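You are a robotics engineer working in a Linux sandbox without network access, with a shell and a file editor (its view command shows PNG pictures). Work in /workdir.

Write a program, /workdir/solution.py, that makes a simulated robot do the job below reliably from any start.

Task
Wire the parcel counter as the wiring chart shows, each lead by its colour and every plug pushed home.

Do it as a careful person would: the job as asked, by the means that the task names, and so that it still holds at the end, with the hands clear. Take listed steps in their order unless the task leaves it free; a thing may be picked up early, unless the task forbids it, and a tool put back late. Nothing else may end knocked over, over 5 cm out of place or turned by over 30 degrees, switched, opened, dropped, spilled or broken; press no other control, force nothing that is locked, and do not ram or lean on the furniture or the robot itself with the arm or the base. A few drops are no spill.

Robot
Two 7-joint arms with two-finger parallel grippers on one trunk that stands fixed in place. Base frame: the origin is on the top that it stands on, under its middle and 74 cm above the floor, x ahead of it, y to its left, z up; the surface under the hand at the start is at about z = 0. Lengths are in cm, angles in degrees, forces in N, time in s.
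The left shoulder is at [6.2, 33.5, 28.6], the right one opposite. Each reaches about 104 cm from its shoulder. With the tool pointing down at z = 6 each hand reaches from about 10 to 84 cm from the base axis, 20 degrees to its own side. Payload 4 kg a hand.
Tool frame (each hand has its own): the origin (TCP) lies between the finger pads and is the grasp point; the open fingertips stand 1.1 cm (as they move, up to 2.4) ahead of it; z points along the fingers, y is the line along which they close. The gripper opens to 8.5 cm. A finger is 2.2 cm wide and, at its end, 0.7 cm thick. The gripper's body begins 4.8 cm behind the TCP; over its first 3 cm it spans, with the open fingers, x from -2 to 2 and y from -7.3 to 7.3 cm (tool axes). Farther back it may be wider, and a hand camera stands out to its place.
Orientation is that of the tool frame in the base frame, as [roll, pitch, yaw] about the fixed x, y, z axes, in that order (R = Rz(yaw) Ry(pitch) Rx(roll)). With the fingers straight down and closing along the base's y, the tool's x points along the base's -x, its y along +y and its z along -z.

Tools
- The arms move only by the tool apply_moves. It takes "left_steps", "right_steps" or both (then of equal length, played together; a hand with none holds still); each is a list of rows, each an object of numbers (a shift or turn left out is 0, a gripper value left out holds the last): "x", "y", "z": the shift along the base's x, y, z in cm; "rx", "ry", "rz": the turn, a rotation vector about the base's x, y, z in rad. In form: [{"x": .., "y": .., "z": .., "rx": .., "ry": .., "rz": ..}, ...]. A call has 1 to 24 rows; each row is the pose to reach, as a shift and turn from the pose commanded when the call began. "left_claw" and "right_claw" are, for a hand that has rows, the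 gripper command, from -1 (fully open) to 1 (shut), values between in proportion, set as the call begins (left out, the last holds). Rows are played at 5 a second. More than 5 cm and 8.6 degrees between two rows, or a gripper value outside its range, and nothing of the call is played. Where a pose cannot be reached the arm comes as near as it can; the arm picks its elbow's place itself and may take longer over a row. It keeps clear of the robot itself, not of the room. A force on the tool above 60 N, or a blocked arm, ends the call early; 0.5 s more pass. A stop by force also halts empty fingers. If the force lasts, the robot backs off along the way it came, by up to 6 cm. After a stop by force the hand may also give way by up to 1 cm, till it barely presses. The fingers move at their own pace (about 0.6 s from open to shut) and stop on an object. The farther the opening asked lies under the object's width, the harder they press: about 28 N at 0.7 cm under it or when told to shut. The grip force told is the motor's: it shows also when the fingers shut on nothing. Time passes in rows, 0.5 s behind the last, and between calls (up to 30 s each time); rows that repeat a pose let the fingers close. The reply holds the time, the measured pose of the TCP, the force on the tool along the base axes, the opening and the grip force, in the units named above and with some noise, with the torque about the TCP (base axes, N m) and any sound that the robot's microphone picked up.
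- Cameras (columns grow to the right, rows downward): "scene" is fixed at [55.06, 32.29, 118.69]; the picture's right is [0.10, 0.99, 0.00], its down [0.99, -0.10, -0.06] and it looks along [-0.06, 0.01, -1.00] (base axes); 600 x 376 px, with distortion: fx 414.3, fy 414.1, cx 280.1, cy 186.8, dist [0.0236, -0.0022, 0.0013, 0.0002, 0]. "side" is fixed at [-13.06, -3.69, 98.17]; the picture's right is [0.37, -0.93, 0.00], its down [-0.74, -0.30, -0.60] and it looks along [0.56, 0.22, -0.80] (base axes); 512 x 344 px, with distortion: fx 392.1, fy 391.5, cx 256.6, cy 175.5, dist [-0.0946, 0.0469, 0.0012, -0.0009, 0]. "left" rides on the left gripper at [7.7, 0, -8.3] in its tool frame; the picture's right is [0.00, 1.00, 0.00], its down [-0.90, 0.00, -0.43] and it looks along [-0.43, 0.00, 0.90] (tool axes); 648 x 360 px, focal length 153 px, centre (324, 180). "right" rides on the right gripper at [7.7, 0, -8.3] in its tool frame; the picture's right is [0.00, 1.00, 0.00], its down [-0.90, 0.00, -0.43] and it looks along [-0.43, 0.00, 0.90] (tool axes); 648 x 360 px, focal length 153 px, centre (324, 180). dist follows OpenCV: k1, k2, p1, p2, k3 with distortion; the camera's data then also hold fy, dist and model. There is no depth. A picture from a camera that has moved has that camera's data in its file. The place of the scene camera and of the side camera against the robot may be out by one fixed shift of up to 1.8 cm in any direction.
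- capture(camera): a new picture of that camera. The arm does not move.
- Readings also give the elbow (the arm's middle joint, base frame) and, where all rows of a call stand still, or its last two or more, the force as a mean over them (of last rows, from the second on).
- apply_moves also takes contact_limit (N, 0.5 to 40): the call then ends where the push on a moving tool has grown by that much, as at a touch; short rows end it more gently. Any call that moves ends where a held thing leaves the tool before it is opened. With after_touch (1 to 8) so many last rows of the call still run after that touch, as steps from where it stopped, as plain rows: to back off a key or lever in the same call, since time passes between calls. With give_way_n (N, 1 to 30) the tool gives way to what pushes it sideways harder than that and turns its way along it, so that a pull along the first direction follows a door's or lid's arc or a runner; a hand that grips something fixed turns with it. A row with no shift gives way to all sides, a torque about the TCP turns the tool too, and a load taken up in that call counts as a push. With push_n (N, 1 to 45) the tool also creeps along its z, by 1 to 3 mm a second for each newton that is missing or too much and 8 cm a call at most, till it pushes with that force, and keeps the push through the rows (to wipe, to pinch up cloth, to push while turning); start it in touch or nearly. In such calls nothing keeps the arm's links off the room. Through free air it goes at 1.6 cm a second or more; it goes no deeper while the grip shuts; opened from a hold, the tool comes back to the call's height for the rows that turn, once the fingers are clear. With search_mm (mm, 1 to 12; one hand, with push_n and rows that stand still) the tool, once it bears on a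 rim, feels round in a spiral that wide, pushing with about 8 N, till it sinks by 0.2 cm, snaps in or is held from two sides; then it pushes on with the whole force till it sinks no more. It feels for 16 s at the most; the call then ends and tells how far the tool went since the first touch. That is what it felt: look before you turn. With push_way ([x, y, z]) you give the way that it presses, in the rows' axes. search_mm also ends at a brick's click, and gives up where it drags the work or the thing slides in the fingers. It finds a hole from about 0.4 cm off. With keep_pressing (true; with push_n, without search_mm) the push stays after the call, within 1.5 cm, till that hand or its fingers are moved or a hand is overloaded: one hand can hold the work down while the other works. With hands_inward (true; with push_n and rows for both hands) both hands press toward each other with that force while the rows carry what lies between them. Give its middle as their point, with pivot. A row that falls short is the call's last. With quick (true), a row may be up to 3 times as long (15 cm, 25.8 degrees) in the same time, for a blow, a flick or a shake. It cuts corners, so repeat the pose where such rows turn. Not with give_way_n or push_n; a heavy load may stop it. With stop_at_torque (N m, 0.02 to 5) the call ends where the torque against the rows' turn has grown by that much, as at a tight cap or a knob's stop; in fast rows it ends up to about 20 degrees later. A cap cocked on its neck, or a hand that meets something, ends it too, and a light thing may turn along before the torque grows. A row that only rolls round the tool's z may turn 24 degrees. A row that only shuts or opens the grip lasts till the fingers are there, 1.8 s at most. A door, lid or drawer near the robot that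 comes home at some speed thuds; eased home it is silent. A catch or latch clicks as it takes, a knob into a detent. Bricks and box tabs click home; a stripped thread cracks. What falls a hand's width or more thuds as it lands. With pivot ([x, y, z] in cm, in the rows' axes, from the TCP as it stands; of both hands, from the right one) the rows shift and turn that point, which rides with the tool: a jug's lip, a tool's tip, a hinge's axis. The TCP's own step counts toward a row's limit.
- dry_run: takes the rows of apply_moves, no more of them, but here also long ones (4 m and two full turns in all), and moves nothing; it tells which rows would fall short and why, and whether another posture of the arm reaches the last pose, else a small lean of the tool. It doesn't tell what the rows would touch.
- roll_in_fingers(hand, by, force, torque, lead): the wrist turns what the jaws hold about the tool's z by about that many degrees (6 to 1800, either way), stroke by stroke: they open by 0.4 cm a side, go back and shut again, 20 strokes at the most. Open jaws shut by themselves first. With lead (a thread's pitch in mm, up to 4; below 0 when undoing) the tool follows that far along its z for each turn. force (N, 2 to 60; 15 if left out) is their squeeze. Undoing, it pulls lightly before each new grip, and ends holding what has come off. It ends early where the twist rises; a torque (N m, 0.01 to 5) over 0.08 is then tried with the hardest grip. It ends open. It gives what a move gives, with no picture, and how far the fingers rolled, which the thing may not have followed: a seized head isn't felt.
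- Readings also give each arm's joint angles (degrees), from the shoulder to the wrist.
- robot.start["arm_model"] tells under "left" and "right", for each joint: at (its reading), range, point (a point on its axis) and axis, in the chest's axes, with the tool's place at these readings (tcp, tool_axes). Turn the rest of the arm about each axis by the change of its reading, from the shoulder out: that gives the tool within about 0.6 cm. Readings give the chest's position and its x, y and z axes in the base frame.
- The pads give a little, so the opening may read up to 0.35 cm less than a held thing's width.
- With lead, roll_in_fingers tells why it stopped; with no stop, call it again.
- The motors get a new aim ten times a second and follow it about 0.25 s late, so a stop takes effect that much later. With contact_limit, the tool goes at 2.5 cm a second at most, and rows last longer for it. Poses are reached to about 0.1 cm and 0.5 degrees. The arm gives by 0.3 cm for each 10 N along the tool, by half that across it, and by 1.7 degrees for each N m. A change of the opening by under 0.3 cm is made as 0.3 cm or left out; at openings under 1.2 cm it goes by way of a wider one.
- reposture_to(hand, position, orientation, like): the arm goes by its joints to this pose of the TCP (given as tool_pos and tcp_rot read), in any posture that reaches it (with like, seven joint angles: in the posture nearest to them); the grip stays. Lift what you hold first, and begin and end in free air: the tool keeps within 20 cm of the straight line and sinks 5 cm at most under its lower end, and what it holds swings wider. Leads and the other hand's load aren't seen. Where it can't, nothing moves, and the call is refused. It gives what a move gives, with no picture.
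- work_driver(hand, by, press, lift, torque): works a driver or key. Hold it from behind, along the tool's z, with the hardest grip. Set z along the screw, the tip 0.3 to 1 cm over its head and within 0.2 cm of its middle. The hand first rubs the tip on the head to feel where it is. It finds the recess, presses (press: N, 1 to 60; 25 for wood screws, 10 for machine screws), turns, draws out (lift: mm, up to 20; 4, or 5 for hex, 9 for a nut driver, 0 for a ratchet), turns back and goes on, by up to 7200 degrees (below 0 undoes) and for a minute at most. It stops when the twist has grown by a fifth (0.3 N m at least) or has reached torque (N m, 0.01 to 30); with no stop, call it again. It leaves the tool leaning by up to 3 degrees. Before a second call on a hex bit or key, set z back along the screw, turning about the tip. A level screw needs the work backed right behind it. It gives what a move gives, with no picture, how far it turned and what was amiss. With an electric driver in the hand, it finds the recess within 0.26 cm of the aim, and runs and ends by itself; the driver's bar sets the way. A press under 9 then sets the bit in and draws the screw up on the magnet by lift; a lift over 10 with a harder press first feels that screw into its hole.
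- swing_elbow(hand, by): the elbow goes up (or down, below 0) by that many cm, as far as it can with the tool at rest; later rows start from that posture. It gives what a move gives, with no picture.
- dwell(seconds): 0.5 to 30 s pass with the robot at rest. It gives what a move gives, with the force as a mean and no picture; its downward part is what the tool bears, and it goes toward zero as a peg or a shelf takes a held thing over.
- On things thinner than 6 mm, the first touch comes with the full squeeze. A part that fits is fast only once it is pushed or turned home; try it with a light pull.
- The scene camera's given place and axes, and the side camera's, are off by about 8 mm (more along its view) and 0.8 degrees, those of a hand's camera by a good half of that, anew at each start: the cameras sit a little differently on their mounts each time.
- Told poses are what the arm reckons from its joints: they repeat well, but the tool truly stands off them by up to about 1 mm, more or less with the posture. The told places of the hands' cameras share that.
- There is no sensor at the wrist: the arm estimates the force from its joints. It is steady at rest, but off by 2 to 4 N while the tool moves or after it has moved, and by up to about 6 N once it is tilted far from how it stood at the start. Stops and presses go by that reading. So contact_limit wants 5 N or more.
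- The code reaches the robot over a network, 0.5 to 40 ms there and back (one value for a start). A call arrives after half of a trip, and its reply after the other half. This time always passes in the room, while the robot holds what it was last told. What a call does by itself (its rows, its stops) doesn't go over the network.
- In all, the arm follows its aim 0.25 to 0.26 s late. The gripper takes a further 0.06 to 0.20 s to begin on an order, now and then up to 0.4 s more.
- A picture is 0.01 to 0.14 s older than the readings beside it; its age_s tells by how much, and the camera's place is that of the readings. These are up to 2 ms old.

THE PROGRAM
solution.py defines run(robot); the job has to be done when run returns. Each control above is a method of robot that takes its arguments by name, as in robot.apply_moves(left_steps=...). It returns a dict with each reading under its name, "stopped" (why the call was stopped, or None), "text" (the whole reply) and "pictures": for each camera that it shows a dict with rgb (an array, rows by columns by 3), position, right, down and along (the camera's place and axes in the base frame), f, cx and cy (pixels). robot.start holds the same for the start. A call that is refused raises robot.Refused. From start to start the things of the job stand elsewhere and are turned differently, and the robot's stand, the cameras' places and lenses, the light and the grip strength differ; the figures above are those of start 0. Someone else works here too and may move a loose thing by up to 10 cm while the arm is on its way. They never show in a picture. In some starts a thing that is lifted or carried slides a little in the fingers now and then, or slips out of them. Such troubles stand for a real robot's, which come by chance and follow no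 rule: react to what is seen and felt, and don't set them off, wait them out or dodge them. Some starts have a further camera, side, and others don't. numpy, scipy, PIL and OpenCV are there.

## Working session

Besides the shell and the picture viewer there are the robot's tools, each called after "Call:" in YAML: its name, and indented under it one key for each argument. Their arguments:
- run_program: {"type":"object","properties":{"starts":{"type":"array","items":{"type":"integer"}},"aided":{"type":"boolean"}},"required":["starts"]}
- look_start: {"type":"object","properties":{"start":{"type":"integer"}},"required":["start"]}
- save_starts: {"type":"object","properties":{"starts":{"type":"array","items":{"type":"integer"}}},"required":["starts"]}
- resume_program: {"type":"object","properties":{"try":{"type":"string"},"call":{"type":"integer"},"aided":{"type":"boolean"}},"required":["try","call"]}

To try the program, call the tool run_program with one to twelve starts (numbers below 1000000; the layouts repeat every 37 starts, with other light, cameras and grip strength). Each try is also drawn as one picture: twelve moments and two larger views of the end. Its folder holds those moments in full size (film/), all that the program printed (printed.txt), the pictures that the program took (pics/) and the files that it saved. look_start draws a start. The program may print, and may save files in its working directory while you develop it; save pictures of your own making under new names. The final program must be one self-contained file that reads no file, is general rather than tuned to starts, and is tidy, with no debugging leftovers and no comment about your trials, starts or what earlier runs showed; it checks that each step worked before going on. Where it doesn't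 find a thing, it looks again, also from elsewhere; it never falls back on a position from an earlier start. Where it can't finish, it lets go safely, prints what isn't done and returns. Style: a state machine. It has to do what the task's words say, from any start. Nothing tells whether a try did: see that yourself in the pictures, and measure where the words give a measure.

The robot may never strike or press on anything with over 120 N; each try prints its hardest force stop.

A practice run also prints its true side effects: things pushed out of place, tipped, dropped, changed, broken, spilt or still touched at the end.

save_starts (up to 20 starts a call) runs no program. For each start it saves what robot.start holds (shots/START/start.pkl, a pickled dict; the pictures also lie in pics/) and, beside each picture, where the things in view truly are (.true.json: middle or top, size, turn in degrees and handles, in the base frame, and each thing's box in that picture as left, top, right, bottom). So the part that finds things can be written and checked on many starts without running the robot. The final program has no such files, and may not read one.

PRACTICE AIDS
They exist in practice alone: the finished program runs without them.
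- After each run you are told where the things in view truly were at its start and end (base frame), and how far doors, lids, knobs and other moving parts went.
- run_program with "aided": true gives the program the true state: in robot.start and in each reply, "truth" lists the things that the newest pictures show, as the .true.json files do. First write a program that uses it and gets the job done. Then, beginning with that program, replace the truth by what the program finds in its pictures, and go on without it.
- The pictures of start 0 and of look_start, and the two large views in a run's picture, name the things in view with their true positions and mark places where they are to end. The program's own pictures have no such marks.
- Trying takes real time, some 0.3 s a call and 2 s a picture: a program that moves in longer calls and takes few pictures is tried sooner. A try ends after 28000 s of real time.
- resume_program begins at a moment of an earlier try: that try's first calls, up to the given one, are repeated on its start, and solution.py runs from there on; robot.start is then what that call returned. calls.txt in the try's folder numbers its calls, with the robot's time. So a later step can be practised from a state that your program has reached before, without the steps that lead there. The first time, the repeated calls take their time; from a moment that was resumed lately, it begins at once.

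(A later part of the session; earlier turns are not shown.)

Call:
run_program:
  starts: [3002,3005,3008,3011,3014,3017,3020,3023,3026,3029,3032,3035]

```text
start 3002: the program ran to its end; ended at 475 s after 381 calls; force stops 0; side effects: none; picture: runs/036_start3002/film.png
truly, at the start (base frame, cm): yellow lead middle [23.2, 22.5, 0.3]; yellow plug middle [34.1, 21.8, 0.6], turned -109.0 degrees; yellow plug middle [32.2, 16.5, 0.6], turned -109.0 degrees; red lead middle [21.8, -0.9, 0.3]; red plug middle [31.7, 3.3, 0.7], turned -81.0 degrees; red plug middle [32.6, -2.2, 0.7], turned -82.0 degrees; green lead middle [20.1, -13.6, 0.3]; green plug middle [30.4, -9.9, 0.6], turned -85.0 degrees; green plug middle [30.8, -15.5, 0.6], turned -86.0 degrees; blue lead middle [22.5, -37.7, 0.3]; blue plug middle [30.9, -30.8, 0.7], turned -64.0 degrees; blue plug middle [33.5, -35.7, 0.7], turned -66.0 degrees; orange lead middle [22.7, -50.5, 0.3]; orange plug middle [31.1, -43.1, 0.7], turned -61.0 degrees; orange plug middle [33.5, -48.2, 0.7], turned -64.0 degrees
truly, at the end (base frame, cm): yellow lead middle [30.7, 0.2, 1.4]; yellow plug middle [40.2, 12.0, 3.0], turned -90.0 degrees; yellow plug middle [40.1, -11.2, 3.0], turned -90.0 degrees; red lead middle [30.2, -6.7, 1.3]; red plug middle [40.2, 3.3, 3.0], turned -90.0 degrees; red plug middle [40.2, -16.4, 3.0], turned -90.0 degrees; green lead middle [30.3, -12.0, 1.3]; green plug middle [40.2, -2.3, 3.0], turned -90.0 degrees; green plug middle [40.1, -21.6, 3.0], turned -90.0 degrees; blue lead middle [29.8, -31.8, 1.3]; blue plug middle [40.4, -26.8, 3.0], turned -90.0 degrees; blue plug middle [40.4, -36.3, 3.0], turned -90.0 degrees; orange lead middle [29.8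, -47.8, 1.3]; orange plug middle [40.4, -42.7, 3.0], turned -90.0 degrees; orange plug middle [40.4, -53.0, 3.0], turned -90.0 degrees
Every plug is home.

start 3005: the program ran to its end; ended at 629 s after 594 calls; force stops 0; side effects: none; picture: runs/036_start3005/film.png
truly, at the start (base frame, cm): yellow lead middle [61.5, 64.3, 0.3]; yellow plug middle [71.9, 61.2, 0.6], turned -122.0 degrees; yellow plug middle [68.9, 56.4, 0.6], turned -122.0 degrees; red lead middle [50.3, 46.2, 0.3]; red plug middle [61.1, 45.1, 0.7], turned -112.0 degrees; red plug middle [59.1, 39.9, 0.7], turned -110.0 degrees; green lead middle [48.0, 41.6, 0.4]; green plug middle [57.4, 36.1, 0.6], turned -135.0 degrees; green plug middle [53.3, 32.1, 0.6], turned -134.0 degrees; blue lead middle [36.3, 26.0, 0.3]; blue plug middle [40.6, 15.9, 0.7], turned -172.0 degrees; blue plug middle [35.1, 15.0, 0.7], turned -171.0 degrees; orange lead middle [12.5, 20.0, 0.3]; orange plug middle [21.5, 13.6, 0.7], turned -140.0 degrees; orange plug middle [17.2, 10.1, 0.7], turned -140.0 degrees
truly, at the end (base frame, cm): yellow lead middle [60.7, 45.7, 1.5]; yellow plug middle [75.8, 47.3, 3.0], turned -135.0 degrees; yellow plug middle [59.4, 30.9, 3.0], turned -135.0 degrees; red lead middle [55.6, 41.0, 1.2]; red plug middle [69.6, 41.1, 3.0], turned -135.0 degrees; red plug middle [55.7, 27.2, 3.0], turned -135.0 degrees; green lead middle [51.8, 37.4, 1.4]; green plug middle [65.7, 37.2, 3.1], turned -135.0 degrees; green plug middle [52.0, 23.5, 3.0], turned -135.0 degrees; blue lead middle [37.6, 23.8, 1.3]; blue plug middle [48.5, 19.7, 3.0], turned -135.0 degrees; blue plug middle [41.7, 13.0, 3.0], turned -135.0 degrees; orange lead middle [26.3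, 12.5, 1.3]; orange plug middle [37.2, 8.5, 3.0], turned -135.0 degrees; orange plug middle [29.9, 1.2, 3.0], turned -135.0 degrees
The plug of printer POWER is not home.
No snap at printer POWER.
The plug of printer POWER is not home.
No snap at printer POWER.
The plug of printer POWER is not home.
No snap at printer POWER.
The plug of printer POWER is not home.
No snap at printer POWER.
The plug of printer POWER is not home.
No snap at printer POWER.
The plug of printer POWER is not home.
No snap at printer POWER.
The plug of printer POWER is not home.
No snap at printer POWER.
The plug of printer POWER is not home.
The plug of printer DATA is not home.
No snap at printer DATA.
The plug of printer DATA is not home.
No snap at printer DATA.
The plug of printer DATA is not home.
No snap at printer DATA.
The plug of printer DATA is not home.
No snap at printer DATA.
The plug of printer DATA is not home.
No snap at printer DATA.
The plug of router LAN is not home.
No snap at router LAN.
The plug of router LAN is not home.
No snap at router LAN.
No loose red plug was found for printer POWER.
Every plug is home.

start 3008: the program ran to its end; ended at 360 s after 326 calls; force stops 0; side effects: none; picture: runs/036_start3008/film.png
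truly, at the start (base frame, cm): yellow lead middle [63.9, 67.3, 0.3]; yellow plug middle [72.3, 60.5, 0.6], turned -144.0 degrees; yellow plug middle [67.8, 57.2, 0.6], turned -144.0 degrees; red lead middle [59.5, 55.3, 0.3]; red plug middle [67.0, 47.4, 0.7], turned -152.0 degrees; red plug middle [62.1, 44.8, 0.7], turned -152.0 degrees; green lead middle [47.6, 44.9, 0.3]; green plug middle [53.1, 35.6, 0.6], turned -164.0 degrees; green plug middle [47.8, 34.1, 0.6], turned -164.0 degrees; blue lead middle [31.1, 23.1, 0.3]; blue plug middle [41.7, 20.0, 0.7], turned -121.0 degrees; blue plug middle [38.8, 15.2, 0.7], turned -121.0 degrees; orange lead middle [15.6, 10.5, 0.3]; orange plug middle [26.5, 12.0, 0.7], turned -97.0 degrees; orange plug middle [25.9, 6.5, 0.7], turned -97.0 degrees
truly, at the end (base frame, cm): yellow lead middle [64.4, 49.2, 1.4]; yellow plug middle [79.3, 50.8, 3.0], turned -135.0 degrees; yellow plug middle [62.9, 34.4, 3.0], turned -135.0 degrees; red lead middle [60.1, 45.5, 1.3]; red plug middle [73.2, 44.6, 3.0], turned -135.0 degrees; red plug middle [59.2, 30.7, 3.0], turned -135.0 degrees; green lead middle [55.2, 40.8, 1.3]; green plug middle [69.2, 40.7, 3.0], turned -135.0 degrees; green plug middle [55.6, 27.1, 3.0], turned -135.0 degrees; blue lead middle [41.3, 27.5, 1.3]; blue plug middle [52.0, 23.2, 3.0], turned -135.0 degrees; blue plug middle [45.3, 16.5, 3.0], turned -135.0 degrees; orange lead middle [29.8, 16.0, 1.3]; orange plug middle [40.8, 12.0, 3.0], turned -135.0 degrees; orange plug middle [33.5, 4.7, 3.0], turned -135.0 degrees
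Every plug is home.

start 3011: the program ran to its end; ended at 422 s after 351 calls; force stops 0; side effects: none; picture: runs/036_start3011/film.png
truly, at the start (base frame, cm): yellow lead middle [65.0, 63.0, 0.3]; yellow plug middle [72.4, 55.1, 0.6], turned -152.0 degrees; yellow plug middle [67.5, 52.5, 0.6], turned -152.0 degrees; red lead middle [51.7, 40.8, 0.3]; red plug middle [62.6, 41.6, 0.7], turned -101.0 degrees; red plug middle [61.5, 36.1, 0.7], turned -101.0 degrees; green lead middle [37.6, 37.4, 0.3]; green plug middle [47.7, 33.4, 0.6], turned -127.0 degrees; green plug middle [44.3, 28.9, 0.6], turned -126.0 degrees; blue lead middle [30.1, 22.9, 0.3]; blue plug middle [39.4, 17.1, 0.7], turned -136.0 degrees; blue plug middle [35.4, 13.2, 0.7], turned -136.0 degrees; orange lead middle [20.1, 9.7, 0.3]; orange plug middle [25.3, 0.0, 0.7], turned -167.0 degrees; orange plug middle [19.8, -1.3, 0.7], turned -167.0 degrees
truly, at the end (base frame, cm): yellow lead middle [57.2, 42.1, 1.5]; yellow plug middle [72.2, 43.7, 3.0], turned -135.0 degrees; yellow plug middle [55.8, 27.3, 3.0], turned -135.0 degrees; red lead middle [52.3, 37.7, 1.2]; red plug middle [66.1, 37.6, 3.0], turned -135.0 degrees; red plug middle [52.2, 23.6, 3.0], turned -135.0 degrees; green lead middle [48.1, 33.7, 1.3]; green plug middle [62.1, 33.6, 3.0], turned -135.0 degrees; green plug middle [48.5, 20.0, 3.0], turned -135.0 degrees; blue lead middle [33.9, 20.1, 1.3]; blue plug middle [44.9, 16.2, 3.0], turned -135.0 degrees; blue plug middle [38.2, 9.4, 3.0], turned -135.0 degrees; orange lead middle [22.8, 9.0, 1.3]; orange plug middle [33.7, 4.9, 3.0], turned -135.0 degrees; orange plug middle [26.4, -2.4, 3.0], turned -135.0 degrees
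Every plug is home.

start 3014: the program ran to its end; ended at 415 s after 408 calls; force stops 0; side effects: none; picture: runs/036_start3014/film.png
truly, at the start (base frame, cm): yellow lead middle [63.6, 55.0, 0.3]; yellow plug middle [74.2, 52.6, 0.6], turned -118.0 degrees; yellow plug middle [71.6, 47.6, 0.6], turned -118.0 degrees; red lead middle [47.3, 50.3, 0.3]; red plug middle [58.5, 48.5, 0.7], turned -117.0 degrees; red plug middle [55.0, 43.0, 0.7], turned -113.0 degrees; green lead middle [43.7, 39.7, 0.4]; green plug middle [50.3, 30.7, 0.6], turned -155.0 degrees; green plug middle [45.4, 29.4, 0.6], turned -157.0 degrees; blue lead middle [30.0, 23.0, 0.3]; blue plug middle [39.5, 17.6, 0.7], turned -135.0 degrees; blue plug middle [35.7, 13.5, 0.7], turned -135.0 degrees; orange lead middle [24.7, 17.7, 0.4]; orange plug middle [29.5, 7.8, 0.7], turned -168.0 degrees; orange plug middle [24.0, 6.7, 0.7], turned -168.0 degrees
truly, at the end (base frame, cm): yellow lead middle [60.9, 45.7, 1.4]; yellow plug middle [75.8, 47.3, 3.0], turned -135.0 degrees; yellow plug middle [59.4, 30.9, 3.0], turned -135.0 degrees; red lead middle [55.1, 39.1, 1.1]; red plug middle [69.6, 41.1, 3.0], turned -135.0 degrees; red plug middle [55.7, 27.2, 3.1], turned -135.0 degrees; green lead middle [51.5, 37.2, 1.3]; green plug middle [65.7, 37.2, 3.0], turned -135.0 degrees; green plug middle [52.0, 23.5, 3.0], turned -135.0 degrees; blue lead middle [36.9, 22.7, 1.3]; blue plug middle [48.5, 19.7, 3.0], turned -135.0 degrees; blue plug middle [41.7, 13.0, 3.0], turned -135.0 degrees; orange lead middle [26.8, 12.7, 1.3]; orange plug middle [37.2, 8.4, 3.0], turned -135.0 degrees; orange plug middle [30.0, 1.2, 3.0], turned -135.0 degrees
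No snap at terminal POWER.
The plug of terminal POWER is not home.
The plug of printer DATA is not home.
No snap at printer DATA.
The plug of printer DATA is not home.
No snap at printer DATA.
Every plug is home.

start 3017: the program ran to its end; ended at 336 s after 300 calls; force stops 0; side effects: none; picture: runs/036_start3017/film.png
truly, at the start (base frame, cm): yellow lead middle [65.7, 70.3, 0.3]; yellow plug middle [74.1, 63.4, 0.6], turned -144.0 degrees; yellow plug middle [69.5, 60.1, 0.6], turned -144.0 degrees; red lead middle [61.1, 59.1, 0.3]; red plug middle [68.7, 50.9, 0.7], turned -159.0 degrees; red plug middle [63.5, 48.9, 0.7], turned -159.0 degrees; green lead middle [49.1, 43.0, 0.3]; green plug middle [55.6, 34.4, 0.6], turned -158.0 degrees; green plug middle [50.4, 32.3, 0.6], turned -158.0 degrees; blue lead middle [38.6, 30.9, 0.3]; blue plug middle [44.0, 21.4, 0.7], turned -165.0 degrees; blue plug middle [38.6, 19.9, 0.7], turned -165.0 degrees; orange lead middle [24.5, 19.9, 0.3]; orange plug middle [33.5, 13.5, 0.7], turned -140.0 degrees; orange plug middle [29.1, 10.0, 0.7], turned -140.0 degrees
truly, at the end (base frame, cm): yellow lead middle [67.6, 52.6, 1.3]; yellow plug middle [82.8, 54.4, 3.0], turned -135.0 degrees; yellow plug middle [66.4, 38.0, 3.0], turned -135.0 degrees; red lead middle [62.3, 47.7, 1.2]; red plug middle [76.7, 48.2, 3.0], turned -135.0 degrees; red plug middle [62.8, 34.2, 3.0], turned -135.0 degrees; green lead middle [59.0, 44.5, 1.4]; green plug middle [72.7, 44.2, 3.0], turned -135.0 degrees; green plug middle [59.1, 30.6, 3.0], turned -135.0 degrees; blue lead middle [44.5, 30.7, 1.3]; blue plug middle [55.6, 26.8, 3.0], turned -135.0 degrees; blue plug middle [48.8, 20.0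, 3.0], turned -135.0 degrees; orange lead middle [33.4, 19.5, 1.3]; orange plug middle [44.3, 15.5, 3.0], turned -135.0 degrees; orange plug middle [37.0, 8.2, 3.0], turned -135.0 degrees
Every plug is home.

start 3020: the program ran to its end; ended at 388 s after 326 calls; force stops 0; side effects: none; picture: runs/036_start3020/film.png
truly, at the start (base frame, cm): yellow lead middle [80.1, 71.9, 0.3]; yellow plug middle [86.5, 63.2, 0.6], turned -159.0 degrees; yellow plug middle [81.3, 61.2, 0.6], turned -159.0 degrees; red lead middle [68.5, 57.9, 0.3]; red plug middle [76.6, 50.7, 0.7], turned -147.0 degrees; red plug middle [71.9, 47.6, 0.7], turned -146.0 degrees; green lead middle [52.1, 50.0, 0.3]; green plug middle [61.6, 44.8, 0.6], turned -133.0 degrees; green plug middle [57.7, 40.8, 0.6], turned -133.0 degrees; blue lead middle [42.3, 34.5, 0.3]; blue plug middle [48.4, 25.4, 0.7], turned -161.0 degrees; blue plug middle [43.1, 23.6, 0.7], turned -161.0 degrees; orange lead middle [21.2, 18.1, 0.3]; orange plug middle [32.2, 18.6, 0.7], turned -102.0 degrees; orange plug middle [31.0, 13.2, 0.7], turned -102.0 degrees
truly, at the end (base frame, cm): yellow lead middle [67.8, 52.7, 1.4]; yellow plug middle [82.9, 54.4, 3.0], turned -135.0 degrees; yellow plug middle [66.4, 37.9, 3.0], turned -135.0 degrees; red lead middle [62.8, 48.3, 1.3]; red plug middle [76.7, 48.2, 3.0], turned -135.0 degrees; red plug middle [62.8, 34.3, 3.0], turned -135.0 degrees; green lead middle [58.7, 44.3, 1.3]; green plug middle [72.7, 44.2, 3.0], turned -135.0 degrees; green plug middle [59.1, 30.6, 3.0], turned -135.0 degrees; blue lead middle [45.0, 31.2, 1.2]; blue plug middle [55.5, 26.8, 2.9], turned -135.0 degrees; blue plug middle [48.8, 20.1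, 3.0], turned -135.0 degrees; orange lead middle [33.0, 19.2, 1.3]; orange plug middle [44.3, 15.5, 3.0], turned -135.0 degrees; orange plug middle [37.0, 8.3, 3.0], turned -135.0 degrees
Every plug is home.

start 3023: the program ran to its end; ended at 367 s after 312 calls; force stops 0; side effects: none; picture: runs/036_start3023/film.png
truly, at the start (base frame, cm): yellow lead middle [58.4, 63.4, 0.4]; yellow plug middle [69.5, 62.4, 0.6], turned -110.0 degrees; yellow plug middle [67.0, 57.4, 0.6], turned -109.0 degrees; red lead middle [51.5, 53.6, 0.4]; red plug middle [61.8, 51.1, 0.7], turned -121.0 degrees; red plug middle [59.5, 45.9, 0.7], turned -122.0 degrees; green lead middle [41.5, 39.4, 0.4]; green plug middle [52.3, 38.4, 0.6], turned -111.0 degrees; green plug middle [50.3, 33.1, 0.6], turned -111.0 degrees; blue lead middle [36.4, 35.1, 0.3]; blue plug middle [44.6, 27.8, 0.7], turned -146.0 degrees; blue plug middle [40.0, 24.7, 0.7], turned -146.0 degrees; orange lead middle [17.4, 22.9, 0.3]; orange plug middle [26.3, 16.3, 0.7], turned -141.0 degrees; orange plug middle [21.9, 12.8, 0.7], turned -141.0 degrees
truly, at the end (base frame, cm): yellow lead middle [64.2, 49.1, 1.3]; yellow plug middle [79.3, 50.8, 3.0], turned -135.0 degrees; yellow plug middle [62.9, 34.4, 3.0], turned -135.0 degrees; red lead middle [59.4, 45.0, 1.4]; red plug middle [73.1, 44.6, 3.0], turned -135.0 degrees; red plug middle [59.2, 30.7, 3.0], turned -135.0 degrees; green lead middle [54.3, 39.2, 1.3]; green plug middle [69.2, 40.7, 3.0], turned -135.0 degrees; green plug middle [55.6, 27.1, 3.0], turned -135.0 degrees; blue lead middle [42.2, 28.1, 1.3]; blue plug middle [52.0, 23.2, 3.0], turned -135.0 degrees; blue plug middle [45.3, 16.5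, 3.0], turned -135.0 degrees; orange lead middle [29.8, 16.0, 1.3]; orange plug middle [40.8, 12.0, 3.0], turned -135.0 degrees; orange plug middle [33.5, 4.7, 3.0], turned -135.0 degrees
Every plug is home.

start 3026: the program ran to its end; ended at 365 s after 331 calls; force stops 0; side effects: none; picture: runs/036_start3026/film.png
truly, at the start (base frame, cm): yellow lead middle [62.4, 67.9, 0.3]; yellow plug middle [70.8, 61.0, 0.6], turned -144.0 degrees; yellow plug middle [66.2, 57.8, 0.6], turned -144.0 degrees; red lead middle [55.6, 56.5, 0.3]; red plug middle [64.7, 50.5, 0.7], turned -138.0 degrees; red plug middle [60.5, 46.8, 0.7], turned -138.0 degrees; green lead middle [43.7, 43.0, 0.3]; green plug middle [50.0, 34.2, 0.6], turned -159.0 degrees; green plug middle [44.7, 32.2, 0.6], turned -159.0 degrees; blue lead middle [31.9, 27.9, 0.3]; blue plug middle [42.4, 24.7, 0.7], turned -122.0 degrees; blue plug middle [39.5, 20.0, 0.7], turned -122.0 degrees; orange lead middle [23.4, 29.9, 0.4]; orange plug middle [29.4, 20.7, 0.7], turned -162.0 degrees; orange plug middle [24.0, 19.0, 0.7], turned -162.0 degrees
truly, at the end (base frame, cm): yellow lead middle [64.1, 49.1, 1.4]; yellow plug middle [79.3, 50.8, 3.0], turned -135.0 degrees; yellow plug middle [62.9, 34.4, 3.0], turned -135.0 degrees; red lead middle [59.2, 44.7, 1.1]; red plug middle [73.2, 44.7, 2.9], turned -135.0 degrees; red plug middle [59.2, 30.7, 3.0], turned -135.0 degrees; green lead middle [55.9, 41.4, 1.4]; green plug middle [69.2, 40.7, 3.0], turned -135.0 degrees; green plug middle [55.6, 27.1, 3.0], turned -135.0 degrees; blue lead middle [41.1, 27.2, 1.2]; blue plug middle [52.0, 23.2, 3.0], turned -135.0 degrees; blue plug middle [45.3, 16.5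, 3.0], turned -135.0 degrees; orange lead middle [29.5, 15.7, 1.3]; orange plug middle [40.7, 12.0, 3.0], turned -135.0 degrees; orange plug middle [33.5, 4.7, 3.0], turned -135.0 degrees
Every plug is home.

start 3029: the program ran to its end; ended at 375 s after 316 calls; force stops 0; side effects: none; picture: runs/036_start3029/film.png
truly, at the start (base frame, cm): yellow lead middle [68.6, 69.2, 0.3]; yellow plug middle [73.4, 59.5, 0.6], turned -169.0 degrees; yellow plug middle [67.9, 58.4, 0.6], turned -169.0 degrees; red lead middle [54.0, 45.7, 0.4]; red plug middle [63.3, 40.1, 0.7], turned -136.0 degrees; red plug middle [59.2, 36.2, 0.7], turned -138.0 degrees; green lead middle [46.2, 37.9, 0.4]; green plug middle [56.1, 32.9, 0.6], turned -131.0 degrees; green plug middle [51.9, 28.9, 0.6], turned -132.0 degrees; blue lead middle [36.6, 31.7, 0.4]; blue plug middle [41.0, 21.7, 0.7], turned -171.0 degrees; blue plug middle [35.5, 20.7, 0.7], turned -172.0 degrees; orange lead middle [15.3, 9.9, 0.3]; orange plug middle [26.3, 9.8, 0.7], turned -106.0 degrees; orange plug middle [24.8, 4.4, 0.7], turned -105.0 degrees
truly, at the end (base frame, cm): yellow lead middle [64.3, 49.2, 1.5]; yellow plug middle [79.3, 50.8, 3.0], turned -135.0 degrees; yellow plug middle [62.9, 34.4, 3.0], turned -135.0 degrees; red lead middle [59.3, 44.8, 1.3]; red plug middle [73.2, 44.6, 3.0], turned -135.0 degrees; red plug middle [59.2, 30.7, 3.0], turned -135.0 degrees; green lead middle [54.4, 39.4, 1.3]; green plug middle [69.2, 40.7, 3.0], turned -135.0 degrees; green plug middle [55.6, 27.1, 3.0], turned -135.0 degrees; blue lead middle [42.5, 28.2, 1.4]; blue plug middle [52.0, 23.2, 3.0], turned -135.0 degrees; blue plug middle [45.3, 16.5, 3.0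], turned -135.0 degrees; orange lead middle [30.5, 16.0, 1.6]; orange plug middle [40.7, 12.0, 3.1], turned -134.0 degrees; orange plug middle [33.5, 4.7, 3.0], turned -135.0 degrees
No snap at router LAN.
The plug of router LAN is not home.
Every plug is home.

start 3032: the program ran to its end; ended at 433 s after 366 calls; force stops 0; side effects: none; picture: runs/036_start3032/film.png
truly, at the start (base frame, cm): yellow lead middle [70.0, 61.1, 0.3]; yellow plug middle [75.9, 52.0, 0.6], turned -162.0 degrees; yellow plug middle [70.5, 50.3, 0.6], turned -162.0 degrees; red lead middle [47.7, 46.8, 0.3]; red plug middle [58.2, 44.5, 0.7], turned -116.0 degrees; red plug middle [55.8, 39.6, 0.7], turned -121.0 degrees; green lead middle [40.4, 38.3, 0.4]; green plug middle [51.3, 35.3, 0.6], turned -118.0 degrees; green plug middle [47.8, 30.9, 0.6], turned -120.0 degrees; blue lead middle [34.6, 26.3, 0.3]; blue plug middle [42.4, 18.3, 0.7], turned -148.0 degrees; blue plug middle [37.5, 15.8, 0.7], turned -151.0 degrees; orange lead middle [21.5, 13.3, 0.3]; orange plug middle [32.5, 13.6, 0.7], turned -104.0 degrees; orange plug middle [31.2, 8.1, 0.7], turned -104.0 degrees
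truly, at the end (base frame, cm): yellow lead middle [64.6, 49.4, 1.4]; yellow plug middle [79.3, 50.8, 3.0], turned -135.0 degrees; yellow plug middle [62.9, 34.4, 3.0], turned -135.0 degrees; red lead middle [58.6, 44.1, 1.2]; red plug middle [73.2, 44.6, 3.0], turned -135.0 degrees; red plug middle [59.2, 30.7, 3.0], turned -135.0 degrees; green lead middle [55.6, 41.1, 1.4]; green plug middle [69.2, 40.7, 3.0], turned -135.0 degrees; green plug middle [55.6, 27.1, 3.0], turned -136.0 degrees; blue lead middle [41.1, 27.3, 1.2]; blue plug middle [52.0, 23.2, 3.0], turned -135.0 degrees; blue plug middle [45.3, 16.5, 2.9], turned -135.0 degrees; orange lead middle [29.4, 15.6, 1.2]; orange plug middle [40.8, 12.0, 2.9], turned -135.0 degrees; orange plug middle [33.5, 4.7, 3.0], turned -135.0 degrees
Every plug is home.

start 3035: the program ran to its end; ended at 345 s after 331 calls; force stops 0; side effects: none; picture: runs/036_start3035/film.png
truly, at the start (base frame, cm): yellow lead middle [67.8, 63.7, 0.3]; yellow plug middle [78.6, 63.1, 0.6], turned -108.0 degrees; yellow plug middle [76.9, 57.8, 0.6], turned -108.0 degrees; red lead middle [53.4, 52.7, 0.3]; red plug middle [63.9, 51.3, 0.7], turned -109.0 degrees; red plug middle [62.2, 46.1, 0.7], turned -115.0 degrees; green lead middle [45.1, 40.5, 0.3]; green plug middle [55.4, 41.6, 0.6], turned -98.0 degrees; green plug middle [55.4, 36.8, 0.6], turned -103.0 degrees; blue lead middle [31.8, 31.3, 0.3]; blue plug middle [42.6, 29.0, 0.7], turned -116.0 degrees; blue plug middle [40.1, 24.0, 0.7], turned -116.0 degrees; orange lead middle [18.9, 20.8, 0.3]; orange plug middle [26.5, 12.9, 0.7], turned -151.0 degrees; orange plug middle [21.6, 10.2, 0.7], turned -151.0 degrees
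truly, at the end (base frame, cm): yellow lead middle [64.3, 49.2, 1.4]; yellow plug middle [79.3, 50.8, 3.0], turned -135.0 degrees; yellow plug middle [62.9, 34.4, 3.0], turned -135.0 degrees; red lead middle [59.0, 44.5, 1.3]; red plug middle [73.2, 44.6, 3.0], turned -135.0 degrees; red plug middle [59.2, 30.7, 3.0], turned -135.0 degrees; green lead middle [55.4, 40.8, 1.3]; green plug middle [69.2, 40.7, 3.0], turned -135.0 degrees; green plug middle [55.6, 27.1, 3.0], turned -135.0 degrees; blue lead middle [41.0, 27.2, 1.3]; blue plug middle [52.0, 23.2, 3.0], turned -135.0 degrees; blue plug middle [45.3, 16.5, 3.0], turned -135.0 degrees; orange lead middle [29.8, 16.0, 1.3]; orange plug middle [40.8, 12.0, 3.0], turned -135.0 degrees; orange plug middle [33.5, 4.7, 3.0], turned -135.0 degrees
Every plug is home.
```

```bash
cd /workdir && cmp solution.py final_b.py && echo identical && python3 -m py_compile solution.py && wc -l solution.py && grep -n "open(\|truth\|imwrite\|pickle" solution.py | head
```

```text
identical
1680 solution.py
```

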